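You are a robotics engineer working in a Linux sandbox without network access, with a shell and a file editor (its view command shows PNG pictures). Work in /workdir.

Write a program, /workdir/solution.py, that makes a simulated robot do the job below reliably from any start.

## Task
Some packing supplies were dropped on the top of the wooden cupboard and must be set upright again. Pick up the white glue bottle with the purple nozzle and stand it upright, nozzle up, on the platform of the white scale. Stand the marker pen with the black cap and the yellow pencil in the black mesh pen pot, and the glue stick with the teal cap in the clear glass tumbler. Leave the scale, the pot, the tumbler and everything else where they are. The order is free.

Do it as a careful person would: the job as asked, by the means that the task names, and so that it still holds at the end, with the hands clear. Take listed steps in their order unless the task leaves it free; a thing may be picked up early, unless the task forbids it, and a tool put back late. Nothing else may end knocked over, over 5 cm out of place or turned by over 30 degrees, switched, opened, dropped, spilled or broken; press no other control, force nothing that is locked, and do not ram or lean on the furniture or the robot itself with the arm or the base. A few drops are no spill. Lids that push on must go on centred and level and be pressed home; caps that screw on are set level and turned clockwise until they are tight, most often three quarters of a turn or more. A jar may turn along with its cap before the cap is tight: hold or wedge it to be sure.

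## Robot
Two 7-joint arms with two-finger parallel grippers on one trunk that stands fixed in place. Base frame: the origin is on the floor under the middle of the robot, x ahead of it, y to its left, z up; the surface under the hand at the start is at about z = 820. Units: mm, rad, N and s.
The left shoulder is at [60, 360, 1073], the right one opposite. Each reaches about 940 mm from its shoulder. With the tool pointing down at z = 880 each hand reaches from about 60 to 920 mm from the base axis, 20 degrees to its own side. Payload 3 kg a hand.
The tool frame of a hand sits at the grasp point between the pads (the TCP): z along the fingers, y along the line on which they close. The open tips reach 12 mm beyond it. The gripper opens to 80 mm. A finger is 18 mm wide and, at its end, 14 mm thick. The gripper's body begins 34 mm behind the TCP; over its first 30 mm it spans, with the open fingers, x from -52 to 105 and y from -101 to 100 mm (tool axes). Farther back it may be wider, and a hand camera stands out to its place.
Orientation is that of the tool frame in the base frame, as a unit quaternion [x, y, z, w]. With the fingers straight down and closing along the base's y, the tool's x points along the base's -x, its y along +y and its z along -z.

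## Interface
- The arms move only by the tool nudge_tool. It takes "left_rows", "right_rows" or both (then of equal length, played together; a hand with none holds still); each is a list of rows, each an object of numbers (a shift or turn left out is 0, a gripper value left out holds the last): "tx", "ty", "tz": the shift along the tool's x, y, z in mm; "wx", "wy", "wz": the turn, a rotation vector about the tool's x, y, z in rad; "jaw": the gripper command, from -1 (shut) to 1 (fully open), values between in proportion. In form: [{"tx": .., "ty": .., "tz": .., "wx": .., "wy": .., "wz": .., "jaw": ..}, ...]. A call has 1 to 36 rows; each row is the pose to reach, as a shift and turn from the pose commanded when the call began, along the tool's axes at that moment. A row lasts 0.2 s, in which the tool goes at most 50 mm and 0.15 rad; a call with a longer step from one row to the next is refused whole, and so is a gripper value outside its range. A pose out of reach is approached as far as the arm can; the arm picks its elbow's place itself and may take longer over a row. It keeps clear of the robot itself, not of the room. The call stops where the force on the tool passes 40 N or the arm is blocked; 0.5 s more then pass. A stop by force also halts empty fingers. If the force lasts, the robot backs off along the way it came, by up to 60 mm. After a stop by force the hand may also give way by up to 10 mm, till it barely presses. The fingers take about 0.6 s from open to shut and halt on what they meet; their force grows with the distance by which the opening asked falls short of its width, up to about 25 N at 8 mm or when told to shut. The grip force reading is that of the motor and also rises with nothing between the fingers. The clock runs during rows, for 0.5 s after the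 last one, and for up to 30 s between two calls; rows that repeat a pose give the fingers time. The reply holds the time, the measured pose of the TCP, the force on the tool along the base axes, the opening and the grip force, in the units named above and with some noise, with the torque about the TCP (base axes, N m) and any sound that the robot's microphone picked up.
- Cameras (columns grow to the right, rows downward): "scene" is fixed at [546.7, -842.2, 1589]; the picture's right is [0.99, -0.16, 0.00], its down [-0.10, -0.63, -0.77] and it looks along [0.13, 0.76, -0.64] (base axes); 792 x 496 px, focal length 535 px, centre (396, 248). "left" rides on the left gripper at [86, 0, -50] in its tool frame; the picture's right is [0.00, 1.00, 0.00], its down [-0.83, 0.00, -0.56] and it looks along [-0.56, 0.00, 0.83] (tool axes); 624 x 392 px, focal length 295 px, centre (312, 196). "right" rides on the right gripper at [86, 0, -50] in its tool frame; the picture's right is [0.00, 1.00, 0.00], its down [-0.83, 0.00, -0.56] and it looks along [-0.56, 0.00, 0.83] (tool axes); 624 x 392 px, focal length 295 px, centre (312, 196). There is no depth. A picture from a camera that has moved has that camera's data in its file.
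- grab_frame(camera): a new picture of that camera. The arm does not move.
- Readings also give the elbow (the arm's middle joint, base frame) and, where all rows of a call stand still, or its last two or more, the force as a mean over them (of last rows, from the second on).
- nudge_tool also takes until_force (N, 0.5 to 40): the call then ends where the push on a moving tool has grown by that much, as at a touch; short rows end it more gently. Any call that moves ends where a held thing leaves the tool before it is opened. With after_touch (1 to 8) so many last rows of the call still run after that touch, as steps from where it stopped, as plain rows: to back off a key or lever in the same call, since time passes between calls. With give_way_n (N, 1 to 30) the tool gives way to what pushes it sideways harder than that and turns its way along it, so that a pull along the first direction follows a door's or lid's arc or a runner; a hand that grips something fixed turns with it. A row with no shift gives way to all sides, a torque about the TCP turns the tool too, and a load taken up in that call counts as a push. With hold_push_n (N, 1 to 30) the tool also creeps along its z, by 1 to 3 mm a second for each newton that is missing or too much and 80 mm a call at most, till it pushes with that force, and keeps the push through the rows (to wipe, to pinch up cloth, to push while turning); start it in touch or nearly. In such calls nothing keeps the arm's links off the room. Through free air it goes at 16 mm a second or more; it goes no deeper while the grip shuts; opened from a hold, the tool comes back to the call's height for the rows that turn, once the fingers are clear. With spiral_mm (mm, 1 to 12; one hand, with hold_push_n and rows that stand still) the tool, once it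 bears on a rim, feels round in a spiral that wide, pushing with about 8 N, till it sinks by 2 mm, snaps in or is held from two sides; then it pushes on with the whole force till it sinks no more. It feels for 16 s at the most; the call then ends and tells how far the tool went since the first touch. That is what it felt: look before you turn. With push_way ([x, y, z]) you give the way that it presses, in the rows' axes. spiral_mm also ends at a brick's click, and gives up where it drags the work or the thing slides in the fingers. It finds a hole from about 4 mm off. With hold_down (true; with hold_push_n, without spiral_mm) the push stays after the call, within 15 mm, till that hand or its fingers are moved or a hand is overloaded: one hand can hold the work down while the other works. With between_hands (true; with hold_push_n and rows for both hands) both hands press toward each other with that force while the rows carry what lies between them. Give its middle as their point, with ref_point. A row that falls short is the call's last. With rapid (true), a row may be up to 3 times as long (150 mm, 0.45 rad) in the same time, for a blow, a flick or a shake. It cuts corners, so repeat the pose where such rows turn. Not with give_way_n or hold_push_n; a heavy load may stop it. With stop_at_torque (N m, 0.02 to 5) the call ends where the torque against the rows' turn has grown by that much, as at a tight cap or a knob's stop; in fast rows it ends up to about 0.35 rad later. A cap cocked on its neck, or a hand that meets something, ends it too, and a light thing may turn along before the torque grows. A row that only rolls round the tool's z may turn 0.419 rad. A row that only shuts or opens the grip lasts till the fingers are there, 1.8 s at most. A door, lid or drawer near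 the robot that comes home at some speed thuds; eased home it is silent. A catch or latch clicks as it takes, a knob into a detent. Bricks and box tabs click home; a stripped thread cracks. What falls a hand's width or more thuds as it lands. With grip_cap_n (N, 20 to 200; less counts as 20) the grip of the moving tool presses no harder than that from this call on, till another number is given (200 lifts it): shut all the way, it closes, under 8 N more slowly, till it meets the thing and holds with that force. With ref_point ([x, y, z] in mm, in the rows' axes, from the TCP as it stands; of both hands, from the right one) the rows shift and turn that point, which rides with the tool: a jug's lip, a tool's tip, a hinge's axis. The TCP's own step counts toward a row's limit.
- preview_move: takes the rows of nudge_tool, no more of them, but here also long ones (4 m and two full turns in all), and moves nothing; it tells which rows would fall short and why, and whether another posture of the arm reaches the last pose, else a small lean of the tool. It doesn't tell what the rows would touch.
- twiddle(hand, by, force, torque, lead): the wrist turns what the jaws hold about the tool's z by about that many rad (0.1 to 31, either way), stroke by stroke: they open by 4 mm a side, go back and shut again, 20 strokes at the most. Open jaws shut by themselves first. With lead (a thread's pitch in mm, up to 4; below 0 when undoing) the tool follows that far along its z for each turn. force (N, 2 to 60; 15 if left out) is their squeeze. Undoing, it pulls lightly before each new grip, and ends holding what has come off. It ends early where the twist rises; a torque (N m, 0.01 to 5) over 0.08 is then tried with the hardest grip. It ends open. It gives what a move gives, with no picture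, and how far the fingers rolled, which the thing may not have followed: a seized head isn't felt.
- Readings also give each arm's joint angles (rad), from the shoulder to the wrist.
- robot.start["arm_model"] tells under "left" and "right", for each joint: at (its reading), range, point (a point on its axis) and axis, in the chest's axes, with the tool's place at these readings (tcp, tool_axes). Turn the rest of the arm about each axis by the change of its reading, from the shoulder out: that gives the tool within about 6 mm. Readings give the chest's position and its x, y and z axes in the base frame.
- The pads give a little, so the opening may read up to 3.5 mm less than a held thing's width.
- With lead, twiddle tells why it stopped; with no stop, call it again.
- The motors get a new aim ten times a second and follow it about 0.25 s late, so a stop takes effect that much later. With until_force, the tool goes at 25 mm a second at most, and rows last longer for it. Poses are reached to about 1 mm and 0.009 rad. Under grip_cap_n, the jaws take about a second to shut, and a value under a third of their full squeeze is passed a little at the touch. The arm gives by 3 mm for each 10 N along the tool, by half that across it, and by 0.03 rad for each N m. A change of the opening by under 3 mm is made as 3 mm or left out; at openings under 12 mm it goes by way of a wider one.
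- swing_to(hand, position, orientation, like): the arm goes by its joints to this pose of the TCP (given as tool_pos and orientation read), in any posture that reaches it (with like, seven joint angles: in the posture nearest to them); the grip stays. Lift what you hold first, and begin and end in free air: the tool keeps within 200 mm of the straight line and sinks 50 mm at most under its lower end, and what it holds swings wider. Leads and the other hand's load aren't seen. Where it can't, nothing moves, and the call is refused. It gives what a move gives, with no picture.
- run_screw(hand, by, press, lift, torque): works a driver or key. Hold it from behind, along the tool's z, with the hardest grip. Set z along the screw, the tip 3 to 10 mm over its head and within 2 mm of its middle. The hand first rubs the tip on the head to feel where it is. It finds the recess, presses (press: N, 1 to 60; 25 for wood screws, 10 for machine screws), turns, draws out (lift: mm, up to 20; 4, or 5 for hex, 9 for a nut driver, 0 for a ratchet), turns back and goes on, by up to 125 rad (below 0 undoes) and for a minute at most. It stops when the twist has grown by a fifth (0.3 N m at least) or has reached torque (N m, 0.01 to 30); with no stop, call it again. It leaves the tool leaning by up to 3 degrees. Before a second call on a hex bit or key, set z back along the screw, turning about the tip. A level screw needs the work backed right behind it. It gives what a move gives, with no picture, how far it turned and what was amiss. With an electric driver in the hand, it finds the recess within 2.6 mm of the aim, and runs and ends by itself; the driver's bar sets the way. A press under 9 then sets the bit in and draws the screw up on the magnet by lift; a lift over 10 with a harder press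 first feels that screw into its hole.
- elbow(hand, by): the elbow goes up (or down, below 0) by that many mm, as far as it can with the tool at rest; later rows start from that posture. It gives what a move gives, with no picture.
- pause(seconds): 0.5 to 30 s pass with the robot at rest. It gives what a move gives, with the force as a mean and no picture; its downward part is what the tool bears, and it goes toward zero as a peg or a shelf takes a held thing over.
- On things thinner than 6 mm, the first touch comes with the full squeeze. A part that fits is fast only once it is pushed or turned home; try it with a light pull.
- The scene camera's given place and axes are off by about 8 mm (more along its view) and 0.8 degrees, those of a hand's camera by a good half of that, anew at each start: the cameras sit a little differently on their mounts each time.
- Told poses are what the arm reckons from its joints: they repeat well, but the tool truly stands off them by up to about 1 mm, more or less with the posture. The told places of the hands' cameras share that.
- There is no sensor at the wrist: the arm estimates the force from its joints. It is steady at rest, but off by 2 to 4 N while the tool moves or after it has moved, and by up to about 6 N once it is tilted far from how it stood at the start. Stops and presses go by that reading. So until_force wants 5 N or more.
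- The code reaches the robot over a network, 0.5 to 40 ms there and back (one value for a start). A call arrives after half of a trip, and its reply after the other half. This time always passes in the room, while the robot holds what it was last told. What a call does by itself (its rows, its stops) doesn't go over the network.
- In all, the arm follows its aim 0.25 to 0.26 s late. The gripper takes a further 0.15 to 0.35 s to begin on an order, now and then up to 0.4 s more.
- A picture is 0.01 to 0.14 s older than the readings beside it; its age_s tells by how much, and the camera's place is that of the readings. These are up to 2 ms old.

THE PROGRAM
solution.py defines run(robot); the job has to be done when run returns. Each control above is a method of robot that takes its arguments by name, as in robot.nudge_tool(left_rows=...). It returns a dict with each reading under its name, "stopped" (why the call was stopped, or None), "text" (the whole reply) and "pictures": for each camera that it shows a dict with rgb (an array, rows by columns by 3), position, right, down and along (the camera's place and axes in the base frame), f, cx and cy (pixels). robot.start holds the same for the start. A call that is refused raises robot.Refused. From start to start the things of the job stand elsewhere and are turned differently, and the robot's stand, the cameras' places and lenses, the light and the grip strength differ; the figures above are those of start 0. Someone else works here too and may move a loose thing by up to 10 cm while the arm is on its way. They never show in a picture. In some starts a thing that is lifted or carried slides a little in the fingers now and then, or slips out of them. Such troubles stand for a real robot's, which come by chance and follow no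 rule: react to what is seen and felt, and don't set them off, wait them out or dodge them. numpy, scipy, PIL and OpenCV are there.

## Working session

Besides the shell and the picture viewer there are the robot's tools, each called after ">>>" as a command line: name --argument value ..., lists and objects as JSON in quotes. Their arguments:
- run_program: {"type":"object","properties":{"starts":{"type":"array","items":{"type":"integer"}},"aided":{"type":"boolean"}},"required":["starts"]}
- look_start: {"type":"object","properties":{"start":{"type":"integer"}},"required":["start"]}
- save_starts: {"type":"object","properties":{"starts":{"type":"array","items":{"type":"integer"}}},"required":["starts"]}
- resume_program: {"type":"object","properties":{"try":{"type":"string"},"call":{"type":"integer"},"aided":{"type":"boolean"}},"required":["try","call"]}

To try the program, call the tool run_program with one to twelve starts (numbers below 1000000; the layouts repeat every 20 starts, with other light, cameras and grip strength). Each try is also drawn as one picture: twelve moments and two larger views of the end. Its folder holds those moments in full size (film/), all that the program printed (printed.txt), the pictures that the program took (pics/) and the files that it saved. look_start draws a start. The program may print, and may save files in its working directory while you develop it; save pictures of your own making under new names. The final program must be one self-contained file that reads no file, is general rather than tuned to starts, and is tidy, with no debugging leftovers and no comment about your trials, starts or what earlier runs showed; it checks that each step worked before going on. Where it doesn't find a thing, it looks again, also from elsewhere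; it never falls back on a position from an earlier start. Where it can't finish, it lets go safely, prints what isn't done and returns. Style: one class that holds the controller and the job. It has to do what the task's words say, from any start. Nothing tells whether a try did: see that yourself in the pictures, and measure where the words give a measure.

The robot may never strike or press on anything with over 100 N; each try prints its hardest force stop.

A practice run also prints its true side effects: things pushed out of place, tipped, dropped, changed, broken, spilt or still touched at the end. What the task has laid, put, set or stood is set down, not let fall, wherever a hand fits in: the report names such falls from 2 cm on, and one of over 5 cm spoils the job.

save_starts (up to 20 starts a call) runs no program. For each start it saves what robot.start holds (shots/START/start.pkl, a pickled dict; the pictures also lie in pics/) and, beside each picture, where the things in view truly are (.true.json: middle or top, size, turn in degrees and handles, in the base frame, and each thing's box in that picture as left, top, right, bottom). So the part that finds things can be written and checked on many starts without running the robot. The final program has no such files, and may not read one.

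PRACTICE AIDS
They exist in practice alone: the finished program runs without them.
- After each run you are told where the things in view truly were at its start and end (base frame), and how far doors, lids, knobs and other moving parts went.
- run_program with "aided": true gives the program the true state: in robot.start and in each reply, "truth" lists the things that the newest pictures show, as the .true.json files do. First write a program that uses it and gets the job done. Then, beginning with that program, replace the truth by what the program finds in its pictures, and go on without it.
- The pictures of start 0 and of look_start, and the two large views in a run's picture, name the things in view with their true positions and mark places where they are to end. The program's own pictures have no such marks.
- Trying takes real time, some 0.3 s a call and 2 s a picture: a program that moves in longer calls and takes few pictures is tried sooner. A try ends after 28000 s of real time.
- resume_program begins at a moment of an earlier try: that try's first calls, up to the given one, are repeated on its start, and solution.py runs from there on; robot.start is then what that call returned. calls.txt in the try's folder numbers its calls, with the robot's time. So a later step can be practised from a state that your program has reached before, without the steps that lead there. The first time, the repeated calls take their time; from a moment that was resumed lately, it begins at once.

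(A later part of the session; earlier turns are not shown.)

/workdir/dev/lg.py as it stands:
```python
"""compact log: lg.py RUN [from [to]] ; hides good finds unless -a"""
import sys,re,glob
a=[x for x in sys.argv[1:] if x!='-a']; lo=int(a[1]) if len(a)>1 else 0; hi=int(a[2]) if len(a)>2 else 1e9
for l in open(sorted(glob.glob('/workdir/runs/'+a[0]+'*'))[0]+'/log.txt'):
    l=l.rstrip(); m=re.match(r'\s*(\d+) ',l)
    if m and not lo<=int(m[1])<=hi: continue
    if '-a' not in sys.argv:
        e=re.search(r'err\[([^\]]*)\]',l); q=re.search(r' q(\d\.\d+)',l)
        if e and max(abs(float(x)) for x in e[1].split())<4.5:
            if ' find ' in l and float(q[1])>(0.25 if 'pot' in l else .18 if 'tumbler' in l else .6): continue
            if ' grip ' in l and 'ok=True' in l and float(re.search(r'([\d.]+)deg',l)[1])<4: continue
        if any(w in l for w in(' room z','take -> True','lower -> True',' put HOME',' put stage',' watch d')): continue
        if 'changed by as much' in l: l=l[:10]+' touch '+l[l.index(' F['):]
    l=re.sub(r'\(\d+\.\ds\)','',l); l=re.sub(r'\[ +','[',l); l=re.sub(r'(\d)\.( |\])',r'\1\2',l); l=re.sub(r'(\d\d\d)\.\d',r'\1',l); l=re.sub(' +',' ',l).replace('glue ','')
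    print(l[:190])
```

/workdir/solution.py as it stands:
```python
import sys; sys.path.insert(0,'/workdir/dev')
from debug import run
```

```bash
cd /workdir/dev; cat p3_job.py
```

```text
# ---------------------------------------------------------------- the controller and the job

class Job:
    """Drives the robot through the job.

    A step that fails raises RuntimeError, and its thing is tried anew; LookupError means that a thing wasn't found."""

    def __init__(self, robot):
        self.robot, self.readings = robot, dict(robot.start)
        arms = {}
        for hand in HANDS:
            view = make_view(robot.start["pictures"][hand], hand)
            camera = np.linalg.inv(self.tool(hand)) @ frame(view.place, view.axes[:, 2], view.axes[:, 0])
            arms[hand] = make_arm(robot.start["arm_model"][hand], np.array(robot.start["chest position"]), camera)
        self.world = Record(arms=arms, postures={hand: self.posture(hand) for hand in HANDS}, z=820.0, poses={},
                            other=None, caution=CAUTIONS[0], failed=[])
        self.mounts, self.casts, self.flat, self.votes = dict.fromkeys(HANDS, np.zeros(6)), {}, None, 0
        self.held, self.aimed, self.parked, self.last_seen, self.inspected = None, None, set(), {}, []
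        self.troubles = (RuntimeError, LookupError, ValueError, robot.Refused)

    # Readings and motion

    def call(self, control, **arguments):
        """Works a control and takes over its readings; gives why it was stopped, if it was."""
        reply = getattr(self.robot, control)(**arguments)
        self.readings.update(reply)
        self.world.postures = {hand: self.posture(hand) for hand in HANDS}
        if self.held and self.width(self.held.hand) < 0.4 * self.held.grasp.width:
            name = self.held.name
            self.last_seen[name], self.held, self.aimed = np.r_[self.held_pose()[:2, 3], self.world.z + 20], None, None
            raise RuntimeError(f"the {name} slipped out of the fingers")
        return reply["stopped"]

    def tool(self, hand):
        axes = Rotation.from_quat(self.readings[f"{hand}_orientation"]).as_matrix()
        return frame(np.array(self.readings[f"{hand}_tool_pos"], float), axes[:, 2], axes[:, 0])

    def posture(self, hand):
        return np.array(self.readings[f"{hand}_joint angles"], float)

    def width(self, hand):
        return self.readings[f"{hand}_width"]

    def holds(self, hand):
        return self.held is not None and self.held.hand == hand

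    def held_pose(self):
        return self.tool(self.held.hand) @ np.linalg.inv(self.held.grasp.pose)

    def load(self, hand):
        """The balls of a hand and of what it holds, in its tool frame."""
        balls = hand_balls(self.width(hand))
        if self.holds(hand):
            balls = np.vstack([balls, placed(np.linalg.inv(self.held.grasp.pose), thing_balls(SHAPES[self.held.name]))])
        return balls

    def body(self, hand, load):
        """The balls of an arm and of its load, in the base frame."""
        joints = forward(self.world.arms[hand], self.posture(hand)[None])[1][0]
        return np.vstack([placed(self.tool(hand), load), link_balls(joints)])

    def world_for(self, hand):
        """The world with the other arm in it."""
        return altered(self.world, other=self.body(OTHER[hand], self.load(OTHER[hand])))

    def glide(self, ways, pace=40.0, **guard):
        """Takes tools along straight lines through the poses given for each hand, at pace mm a row."""
        stops, rows = {}, {}
        for hand, poses in ways.items():
            steps = np.linalg.inv(self.tool(hand)) @ np.reshape(poses, (-1, 4, 4))
            turns = Rotation.from_matrix(steps[:, :3, :3]).as_rotvec()
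            stops[hand] = np.vstack([np.zeros(6), np.c_[steps[:, :3, 3], turns]])
        legs = np.diff(list(stops.values()), axis=1)
        counts = np.maximum(length(legs[..., :3]) / pace, length(legs[..., 3:]) / 0.12).max(0).astype(int) + 1
        for hand, way in stops.items():
            line = np.vstack([np.linspace(a, b, count + 1)[1:] for a, b, count in zip(way, way[1:], counts)])
            rows[f"{hand}_rows"] = [dict(zip(("tx", "ty", "tz", "wx", "wy", "wz"), row)) for row in line.tolist()]
        self.parked -= ways.keys()
        return self.call("nudge_tool", **rows, **guard)

    def move(self, hand, poses, pace=40.0, **guard):
        """Glides one tool through free air and checks that it got there."""
        stopped = self.glide({hand: poses}, pace, **guard)
        if stopped or length(self.tool(hand)[:3, 3] - np.reshape(poses, (-1, 4, 4))[-1, :3, 3]) > 5:
            raise RuntimeError(f"the {hand} hand did not get there: {stopped or 'out of reach'}")

    def feel(self, hand, poses, force=9):
        """Moves one tool close by things, ready to stop at a touch."""
        self.move(hand, poses, 5, until_force=force)

    def set_jaws(self, hand, opening):
        self.call("nudge_tool", **{f"{hand}_rows": [{"jaw": float(opening / 40 - 1)}] * 3})

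    def hop(self, hand, posture):
        """Swings an arm by its joints straight to a posture."""
        pose = forward(self.world.arms[hand], posture[None])[0][0]
        self.parked.discard(hand)
        stopped = self.call("swing_to", hand=hand, position=pose[:3, 3].tolist(), like=posture.tolist(),
                            orientation=Rotation.from_matrix(pose[:3, :3]).as_quat().tolist())
        if stopped:
            raise RuntimeError(f"the {hand} arm was stopped: {stopped}")

    def swing(self, hand, goal):
        """Takes an arm to a posture by a way that keeps clear of everything; tells whether there was one."""
        stride = np.inf
        for spread, careful in ((0.45, True), (0.8, True), (0.6, False), (0.9, False)):
            carrying = careful and self.holds(hand)
            hops = route(self.world_for(hand), hand, goal, self.load(hand), carrying, spread, stride)
            try:
                for posture in hops or ():
                    self.hop(hand, posture)
                if hops:
                    return True
            except self.robot.Refused:
                stride = max(0.7 * length(posture - self.posture(hand)), 0.8)
        return False

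    def park(self, hand):
        """Takes an empty hand out of the way, unless it is there."""
        if hand not in self.parked and not self.holds(hand):
            poses = np.array([pointing(PARKING * (1, SIDE[hand], 1), spin) for spin in range(0, 360, 45)])
            postures, cost = best_postures(self.world_for(hand), hand, poses)
            cost += length(postures - self.posture(hand))
            if not any(self.swing(hand, postures[k]) for k in np.argsort(cost)[:3] if np.isfinite(cost[k])):
                raise RuntimeError(f"the {hand} arm found no way out")
            self.parked.add(hand)

    def enter(self, hand, pose, posture):
        """Takes a tool to the pose from which a stroke begins; tells whether it was nearly there already."""
        step = np.linalg.inv(self.tool(hand)) @ pose
        near = length(step[:3, 3]) < 25 and np.trace(step[:3, :3]) > 2.9
        if near and np.abs(posture - self.posture(hand)).max() < 0.6:
            self.move(hand, pose)
            return True
        self.park(OTHER[hand])
        if not self.swing(hand, posture):
            raise RuntimeError(f"the {hand} arm found no way there")
        return False

    # Looking

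    def snap(self, *hands):
        """Views from these hands' cameras, with the robot's own body marked."""
        self.call("pause", seconds=0.5)
        views, fingers = [], len(FINGER)
        for hand in hands:
            view = make_view(self.robot.grab_frame(camera=hand)["pictures"][hand], hand)
            own, other = (self.body(h, hand_balls(self.width(h))) for h in (hand, OTHER[hand]))
            parts = [balls[k:k + fingers] for balls in (own, other) for k in (0, fingers)]
            view.robot = [skin(balls) for balls in parts + list(other[2 * fingers:, None])]
            correct(view, self.mounts[hand])
            view.clear = (~outline_mask(view, view.robot, 8 if self.casts else 25)).astype(np.uint8)
            if self.casts:
                classify(view, self.casts[hand])
            views.append(view)
        return views

    def aim(self, world, hand, places, costs, target):
        """Brings a hand's camera to look at the target from one of these places; tells whether it could."""
        postures = vantages(world, hand, places, costs, target, self.load(hand))
        return any(self.swing(hand, posture) for posture in postures)

    def look(self, wish, target):
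        """Views of the target from near the wished place, by the hand of that side."""
        hand, target = "left" if wish[1] > 0 else "right", np.array(target)
        hand = OTHER[hand] if self.holds(hand) else hand
        if abs(self.tool(OTHER[hand])[1, 3] - wish[1]) < 450:
            self.park(OTHER[hand])
        world, places = self.world_for(hand), wish + np.vstack([np.zeros(3)] + [SPOKES * far for far in (50, 110, 190)])
        costs = length(places - wish) / 50 + 6 * hidden_share(world, places, target[None])
        return self.snap(hand) if self.aim(world, hand, places, costs, target) else []

    def watch(self, option):
        """Brings the free hand's camera to see the held thing from the side, and out of the way of setting it down."""
        hand, rise = self.held.hand, option.loaded[1]
        spine = moved(option.thing, np.outer(np.linspace(-0.9, 0.9, 7), SHAPES[self.held.name].half * UP))
        way, far, tilt = combinations(np.arange(0, 360, 15), (270, 350, 450), (36, 49, 62, 75))
        sights, target = heading(way, tilt), option.thing[:3, 3] + 0.4 * rise
        places, body = target + far[:, None] * sights, self.body(hand, hand_balls(self.width(hand)))
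        lowered = altered(self.world, other=body - np.r_[rise, ARM_GAP])
        costs = far / 100 + np.abs(tilt - 60) / 15 - 4 * np.abs(sights @ option.tool[:3, 1])
        costs += 10 * hidden_share(lowered, places, spine)
        swept = [body + np.r_[end - rise, 0] for end in (0 * UP, option.empty[1])] + [self.body(hand, self.load(hand))]
        self.aim(altered(self.world, other=np.vstack(swept)), OTHER[hand], places, costs, target)

    def scan(self):
        """Views of the whole top from above."""
        (_, back), (right, left), z, views = self.world.x, self.world.y, self.world.z, []
        for y, ahead in ((right + 450, 0), (right + 150, 0), (right + 750, 0), (left - 550, 300), (left - 400, 0)):
            with suppress(*self.troubles):
                views += self.look((back - 190, y, z + 380), (back - 190, y + ahead, z + 0.4 * ahead))
        return views

    def learn_room(self, views):
        """Calibrates the cameras on these views and finds the top's height and edges."""
        self.mounts, self.world.z = calibrate(views, self.world.z)
        for view in views:
            view.clear = (~outline_mask(view, view.robot, 8)).astype(np.uint8)
        self.casts = {hand: colour_cast([view for view in views if view.hand == hand], self.world.z) for hand in HANDS}
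        for view in views:
            classify(view, self.casts[view.hand])
        self.world.x, self.world.y = find_top(views, self.world.z)

    def learn_clutter(self, views, afresh=False):
        """Works out what stands on the top besides the known things, from new views and unless afresh the old ones."""
        for view in views:
            view.known = outline_mask(view, [solid(*thing) for thing in self.world.poses.items()], 3).astype(np.uint8)
        if afresh:
            self.flat, self.votes = find_flat(views, self.world.z), 0
        self.votes = self.votes + count_votes(views, self.world, self.flat)
        held = carve(*self.votes, self.world.x[1])
        self.world.clutter = distances(held) - np.maximum(distances(~held) - CELL, 0)

    def survey(self):
        """Looks the top over, first from its front edge and then from above, and finds the things of the job."""
        views = []
        for place, *angles in SURVEY:
            self.glide({h: pointing(np.multiply(place, (1, SIDE[h], 1)), *np.multiply(angles, (SIDE[h], 1, SIDE[h])))
                        for h in HANDS})
            views += self.snap(*HANDS)
        self.learn_room(views)
        self.learn_clutter(views, afresh=True)
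        views = [altered(view, tones=None) for view in views + self.scan()]
        self.learn_room(views)
        for name in SURE:
            self.locate(name, views)
        self.learn_clutter(views, afresh=True)

    def past_held(self, views):
        """These views without what the held thing hides in them."""
        return [hiding(view, [solid(self.held.name, self.held_pose())]) for view in views] if self.held else views

    def locate(self, name, views, near=None):
        """Finds a thing in views, near a place or anywhere on the top; tells whether it did."""
        if not views:
            return False
        x, y = (self.world.x, self.world.y) if near is None else np.add.outer(near[:2], (-115, 115))
        pose, quality = find(self.world, name, self.past_held(views), x, y)
        if quality > SURE[name]:
            self.world.poses[name] = pose
        if quality > SURE[name] or near is None:
            self.last_seen[name] = pose[:3, 3]
        return quality > SURE[name]

    def look_for(self, name, views):
        """Finds a thing about where it was last seen: in these views, else in new ones from other sides."""
        near = self.last_seen[name]
        for offset in LOOKS:
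            if (name not in SHAPES or shows_depth(views, near)) and self.locate(name, views, near):
                return True
            views = views[-2:] + self.look(near + offset, near)
        return self.locate(name, views, near)

    def relocate(self, name, views=()):
        """Finds a thing anew, if need be over the whole top."""
        if name in self.last_seen and self.look_for(name, list(views)):
            return
        self.world.poses.pop(name, None)
        if not self.locate(name, self.scan()) and not (name in self.last_seen and self.look_for(name, [])):
            raise LookupError(f"the {name} is not to be seen")

    def inspect(self, place):
        """Looks at the clutter by a place from all round, unless that has been done; tells whether it did."""
        if any(length(place - other) < 80 for other in self.inspected):
            return False
        self.inspected.append(place)
        self.learn_clutter([view for offset in ROUND_LOOKS for view in self.look(place + offset, place)])
        return True

    def check_grip(self, views):
        """Finds how the held thing sits in the fingers; tells whether it showed clearly."""
        tool = self.tool(self.held.hand)
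        pose, quality = fit_held(SHAPES[self.held.name], self.held_pose(), tool, views)
        if quality > 0.4:
            self.held.grasp = Record(pose=np.linalg.inv(pose) @ tool, width=self.held.grasp.width, cost=0.0)
        return quality > 0.55

    def check_home(self, name, views):
        """Tells whether a home stands where it stood. If these views show it elsewhere, it is looked at anew."""
        known = self.world.poses[name]
        place, outline = known[:3, 3], solid(name, known)
        views = [view for view in self.past_held(views)
                 if share_shown(view, outline) > 0.6 and tilt_of(unit(view.place - place)) < 65]
        if views:
            pose, quality = find(self.world, name, views, *np.add.outer(place[:2], (-115, 115)))
            if quality > SURE[name] and length(pose[:3, 3] - place) > 12:
                self.locate(name, views + self.look(pose[:3, 3] + LOOKS[1], pose[:3, 3]), place)
                return False
        return True

    # Taking and setting down

    def approach(self, name, option, trusting):
        """Brings the open fingers near a thing. Gives the option as corrected by sight, or None if it no longer fits.

        When trusting, it goes on even though the hand's own camera doesn't make the thing out."""
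        hand, self.aimed = option.hand, option.tool
        self.set_jaws(hand, 80)
        self.enter(hand, shifted(option.tool, option.empty[1]), option.entry)
        for back in (40, 25):
            found = self.locate(name, self.snap(hand), option.thing[:3, 3]) or trusting
            fresh = corrected(self.world, name, option)
            if not found or not fresh:
                self.move(hand, shifted(option.tool, option.empty[1]))
                self.relocate(name, self.snap(hand))
                return None
            if back == 40 or fresh.opening != option.opening:
                self.set_jaws(hand, fresh.opening)
            option = fresh
            self.feel(hand, shifted(option.tool, -back * option.tool[:3, 2]))
        return option

    def take(self, name, option, trusting):
        """Picks a thing up; tells whether it was where the plan had it."""
        hand, option = option.hand, self.approach(name, option, trusting)
        if not option:
            return False
        if name == "pencil" and option.thing[2, 3] < self.world.z + 6:
            self.feel(hand, shifted(option.tool, 4 * UP))
            if self.glide({hand: shifted(option.tool, -3 * UP)}, 0.5, until_force=5):
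                self.glide({hand: shifted(self.tool(hand), 1.5 * UP)})
        else:
            self.feel(hand, option.tool)
        self.set_jaws(hand, 0)
        del self.world.poses[name]
        if not -6 < self.width(hand) - option.grasp.width < 4 or self.width(hand) < 2:
            raise RuntimeError(f"the fingers missed the {name}")
        self.held = Record(hand=hand, name=name, grasp=lifted(name, option))
        self.feel(hand, shifted(option.tool, option.loaded), 14)
        return True

    def plan_put(self, home, pose):
        """How to set the held thing down: at home or not, near that pose if it can be; else on any free spot."""
        hand, name, grasp, options = self.held.hand, self.held.name, self.held.grasp, {}
        if pose is not None:
            poses, bias, rise = goal_poses(self.world, name) if home else (rolled(SHAPES[name], pose), 0.0, SETTING)
            change = length(poses[:, :3, 3] - pose[:3, 3]) / 10 + 5 * length(poses[:, :3, 0] - pose[:3, 0])
            bias += np.minimum(change, 4)
            options = options_for(self.world, hand, name, poses[None], [grasp], rise, bias, tries=40)
        if not options:
            spare, bias = spare_poses(self.world, name)
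            home, options = False, options_for(self.world, hand, name, spare, [grasp], SETTING, bias)
        if not options:
            raise RuntimeError(f"there is no way to set the {name} down")
        return home, min(options.values(), key=lambda option: option.cost)

    def line_up(self, home, pose):
        """Brings the held thing over its place, and the other hand's camera to see both."""
        hand, name, checked = self.held.hand, self.held.name, False
        for looks in range(7):
            home, option = self.plan_put(home, pose)
            pose, self.aimed = option.thing, option.tool
            if self.enter(hand, shifted(option.tool, option.loaded[1]), option.entry) and checked:
                return home, option
            self.watch(option)
            views = self.snap(*HANDS)
            self.check_grip(views)
            checked = not home or looks > 3 or self.check_home(HOMES[name], views)
        raise RuntimeError(f"the place for the {name} keeps changing")

    def lower(self, home, option):
        """Lowers the held thing till it rests; tells whether it may be let go there."""
        hand, name, tilt = self.held.hand, self.held.name, tilt_of(option.thing[:3, 2])
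        beyond = 2 if abs(tilt - 90) < 10 else 14
        touched = (self.glide({hand: shifted(option.tool, 7 * UP)}, 5, until_force=9)
                   or self.glide({hand: shifted(option.tool, -beyond * UP)}, 0.8, until_force=5))
        if self.tool(hand)[2, 3] > option.tool[2, 3] + 25:
            return False
        views = self.snap(*HANDS)
        by_touch = not self.check_grip(views) or SHAPES[name].round
        if home and not self.check_home(HOMES[name], views) and not is_home(self.world, name, self.held_pose()):
            return False
        pose = self.held_pose()
        rests = lowest(SHAPES[name], pose) < floor_under(self.world, pose) + (25 if touched and by_touch else 9)
        true = pose[:3, 2] @ option.thing[:3, 2] > math.cos(math.radians(7 if tilt < 5 else 12))
        return rests and true and (not home or is_home(self.world, name, pose))

    def put(self, home, pose):
        """Sets the held thing down, at its home or on a free spot, and sees where it has come to rest."""
        hand, name = self.held.hand, self.held.name
        for _ in range(3):
            home, option = self.line_up(home, pose)
            if self.lower(home, option):
                break
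            pose = option.thing
            self.move(hand, shifted(option.tool, option.loaded[1]), 15)
        else:
            raise RuntimeError(f"the {name} does not come to rest")
        self.world.poses[name], self.last_seen[name], self.held = self.held_pose(), self.held_pose()[:3, 3], None
        self.set_jaws(hand, option.opening)
        self.move(hand, shifted(self.tool(hand), option.empty), 15)
        self.aimed = None
        self.relocate(name, self.snap(*HANDS))

    # The job

    def withdraw(self):
        """Takes hands that are among the things up and out."""
        for hand in HANDS:
            if self.tool(hand)[2, 3] < self.world.z + 170:
                if not self.holds(hand):
                    self.set_jaws(hand, min(self.width(hand) + 10, 80))
                way = UP if self.holds(hand) else -self.tool(hand)[:3, 2]
                self.glide({hand: shifted(self.tool(hand), 80 * way)}, 15)

    def let_go(self):
        """Lowers the held thing over the freest spot nearby, till it touches, and lets it go."""
        hand, name, tool = self.held.hand, self.held.name, self.tool(self.held.hand)
        drop = (lowest(SHAPES[name], self.held_pose()) - self.world.z) * UP
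        sides = level_grid(0, 30, (-150, 91), (-150, 151)).reshape(-1, 3)
        ways = along_way(tool, np.stack([sides, sides - drop + 12 * UP], 1))
        gap = clearance(self.world_for(hand), placed(ways, self.load(hand)), True).min(0)
        inset = self.held_pose()[0, 3] + sides[:, 0] - self.world.x[0] - SHAPES[name].half
        merit = np.minimum(np.minimum(gap, inset), 30) - 0.05 * length(sides)
        self.glide({hand: shifted(tool, sides[merit.argmax()])}, 15)
        self.glide({hand: shifted(self.tool(hand), -drop - 5 * UP)}, 15, until_force=6)
        self.last_seen[name], self.held = self.held_pose()[:3, 3], None
        self.set_jaws(hand, min(self.width(hand) + 20, 80))
        self.glide({hand: shifted(self.tool(hand), -80 * self.tool(hand)[:3, 2])}, 15)

    def back_off(self):
        """After a failed step: notes the pose it aimed at, and gets the hands clear and empty."""
        if self.aimed is not None:
            self.world.failed.append(self.aimed)
        with suppress(*self.troubles):
            self.withdraw()
        with suppress(*self.troubles):
            if self.held:
                self.put(False, None)
        with suppress(*self.troubles):
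            if self.held:
                self.let_go()
        self.aimed = None

    def plan(self, name):
        """The next move for a thing. Where room is short it looks closer, and then makes do with less margin."""
        for caution in CAUTIONS:
            self.world.caution = caution
            plan = plan_move(self.world, name)
            if (plan is None or plan.take.cost > CRAMPED) and self.inspect(self.world.poses[name][:3, 3]):
                plan = plan_move(self.world, name)
            if plan is None and self.inspect(self.world.poses[HOMES[name]][:3, 3]):
                plan = plan_move(self.world, name)
            if plan:
                return plan
        return None

    def deliver(self, name):
        """Brings a thing home, by as many moves as it takes."""
        misses = 0
        for _ in range(12):
            try:
                for needed in (HOMES[name], name):
                    if needed not in self.world.poses:
                        self.relocate(needed)
                if is_home(self.world, name):
                    return
                plan = self.plan(name)
                if plan is None:
                    return
                misses = 0 if self.take(name, plan.take, misses > 1) else misses + 1
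                if misses > 1:
                    self.world.failed.append(plan.take.tool)
                if self.held:
                    self.put(plan.home, plan.put.thing)
            except self.troubles as trouble:
                print(f"Trouble with the {name}: {trouble}.")
                self.back_off()
                if isinstance(trouble, LookupError):
                    return

    def review(self):
        """Looks once more at each home and at what belongs there."""
        for home in dict.fromkeys(HOMES.values()):
            with suppress(*self.troubles):
                place = self.last_seen[home] + 50 * UP
                views = [view for offset in LOOKS[:2] for view in self.look(place + offset, place)]
                for name in [home] + [name for name in HOMES if HOMES[name] == home]:
                    self.relocate(name, views)

    def deliver_all(self):
        """Brings all things home, a leaning bottle first, and goes round again for any that isn't seen there."""
        names = list(HOMES)
        if "glue bottle" in self.world.poses and tilt_of(self.world.poses["glue bottle"][:3, 2]) < 75:
            names.sort(key=lambda name: name != "glue bottle")
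        for _ in range(3):
            for name in names:
                self.deliver(name)
            self.review()
            if all(is_home(self.world, name) for name in names):
                return

    def run(self):
        """Does the job, takes the hands clear and tells what isn't done."""
        try:
            self.survey()
        except self.troubles as trouble:
            print(f"The cupboard could not be surveyed: {trouble}.")
        else:
            self.deliver_all()
            for hand in HANDS:
                with suppress(*self.troubles):
                    self.park(hand)
        for name, home in HOMES.items():
            if not is_home(self.world, name):
                print(f"Not done: the {name} is not in its place at the {home}.")


def run(robot):
    Job(robot).run()
```

```bash
cd /workdir/dev; cp sol.py /workdir/solution.py; python lg.py 017_start125 170 275 -a | cut -c1-220
```

```text
170 317s stop[nudge_tool] hand): the force on the tool changed by as much as was asked; the commanded pose now lies on the row's line, as far along as the tool got F[0.6, 0.9, 1.9] z834
173 318s grip v[50, 51] ok=True q0.70 moved[-0.6 0.7 0 ] 0.7deg tilt91 err[1.4 0.3 -0.2] tt0 w19.2 
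173 318s lower -> True dz1.0
178 323s find marker v[52, 53] q0.97 [715 20.4 828] t90 err[0.3 0.4 -1.2] tt1 
178 323s PLAN marker c4: r s46 phi65 w17/43 g0.9 [t25 cam^ c3.4] @[715 20.4 828] -> HOME r s46 phi65 w17/31 g0.9 [t57 camv c11.2] @[836 -343 891] 
183 334s find marker v[54] q1.03 [714 19.5 828] t90 err[-0.5 -0.5 -1.2] tt1 
187 341s find marker v[55] q0.98 [714 19.2 828] t90 err[-0.7 -0.8 -1.2] tt1 
191 346s INHAND [39.6 -0.4 25.5] w19.2 g28.0 z965
191 352s take -> True w19.2 F[-0.2, 1.1, -1.8]
191 352s put HOME r s46 phi65 w17/31 g0.9 [t57 camv c8.0] @[836 -343 891] 
194 359s watch d475 el33 side0.84 
197 360s grip v[56, 57] ok=True q0.62 moved[-0.3 0.6 -0.6] 0.1deg tilt8 err[0.5 2.1 0 ] tt83 w19.2 
197 360s find pen pot v[56] q0.55 [906 -309 820] t0 err[1 0.8] tt0 
200 364s find pen pot v[56, 58] q0.53 [906 -308 820] t0 err[1 2] tt0 
200 364s put HOME r s47 phi65 w17/31 g0.0 [t57 camv c11.4] @[908 -306 891] 
204 374s watch d476 el33 side0.83 
207 376s grip v[59, 60] ok=True q0.60 moved[-0.2 0.4 -0.5] 0.0deg tilt8 err[0.8 2.3 0.3] tt83 w19.2 
207 376s find pen pot v[59] q0.39 [906 -309 820] t0 err[1 0.8] tt0 
207 376s put HOME r s47 phi65 w17/31 g0.0 [t57 camv c7.2] @[908 -306 891] 
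210 386s stop[nudge_tool] hand): the force on the tool changed by as much as was asked; the commanded pose now lies on the row's line, as far along as the tool got F[-1.4, 1.5, 2.4] z939
213 387s grip v[61, 62] ok=True q0.66 moved[-0.4 0.9 -0 ] 0.5deg tilt8 err[0.1 3.4 -0.2] tt83 w19.2 
213 387s lower -> True dz0.6
214 387s TRUE marker pen moved [11 9 -2] to [919, -300, 890] tilt 71
218 393s find marker v[63, 64] q0.97 [918 -297 889] t19 err[-0.6 2.5 -0.1] tt71 
218 393s PLAN pencil c4: r s38 phi65 w8/34 g0.2 [t25 cam^ c2.9] @[768 -58.8 824 ] -> HOME r s38 phi65 w8/34 g0.2 [t57 camv c13.2] @[887 -303 908] 
223 405s find pencil v[65] q1.09 [766 -58.9 824 ] t90 err[-0.4 1.1 0 ] tt1 
227 411s find pencil v[66] q1.06 [766 -59.2 824 ] t90 err[-0.7 0.8 0 ] tt1 
230 418s stop[nudge_tool] hand): the force on the tool changed by as much as was asked; the commanded pose now lies on the row's line, as far along as the tool got F[-0.7, 0.9, 1.6] z834
233 420s INHAND [30 0.6 28.1] w6.0 g27.9 z957
233 426s take -> True w6.0 F[-0.8, 2.2, -1.3]
233 426s put HOME r s38 phi65 w8/34 g0.2 [t57 camv c10.6] @[887 -303 908] 
236 433s watch d475 el33 side0.81 
239 434s grip v[67, 68] ok=True q0.95 moved[0.1 3.4 -1.1] 0.9deg tilt8 err[-0.2 2.3 1.2] tt82 w6.0 
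239 434s find pen pot v[67] q0.43 [906 -308 820] t0 err[1 2] tt0 
239 434s put HOME r s39 phi65 w8/34 g0.0 [t57 camv c10.0] @[887 -303 908] 
242 444s stop[nudge_tool] hand): the force on the tool changed by as much as was asked; the commanded pose now lies on the row's line, as far along as the tool got F[-0.1, 0.4, 2.1] z950
245 445s grip v[69, 70] ok=True q0.80 moved[-0.5 0.2 0.3] 0.1deg tilt8 err[-0 1.9 1.3] tt82 w6.0 
245 445s find pen pot v[69] q0.20 [906 -308 820] t0 err[1 2] tt0 
245 445s lower -> True dz1.6
246 445s TRUE pencil moved [23 12 -14] to [910, -293, 895] tilt 61
250 450s find pencil v[71, 72] q1.01 [908 -291 895] t35 err[-1.1 1.8 0.4] tt61 
250 450s REVIEW
257 461s find tumbler v[73, 74] q0.74 [949 -389 820] t0 err[-0.2 0.8] tt0 
257 461s find stick v[73, 74] q0.81 [947 -390 880] t0 err[-0.2 1 0.2] tt0 
264 470s find scale v[75, 76] q0.87 [743 202 820] t0 err[-2.5 2 ] tt0 
267 475s find bottle v[75, 76, 77] q0.80 [763 202 925] t0 err[-0.1 1.3 0.7] tt0 
274 487s find pen pot v[78, 79] q0.41 [904 -308 820] t0 err[-0.2 2 ] tt0 
274 487s find marker v[78, 79] q0.88 [919 -298 888] t19 err[-0.9 2.3 -1.3] tt71 
274 487s find pencil v[78, 79] q1.05 [908 -291 895] t35 err[-1.4 1.6 0.8] tt61 
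275 492s end real 1665s cpu 127 rss 287
```

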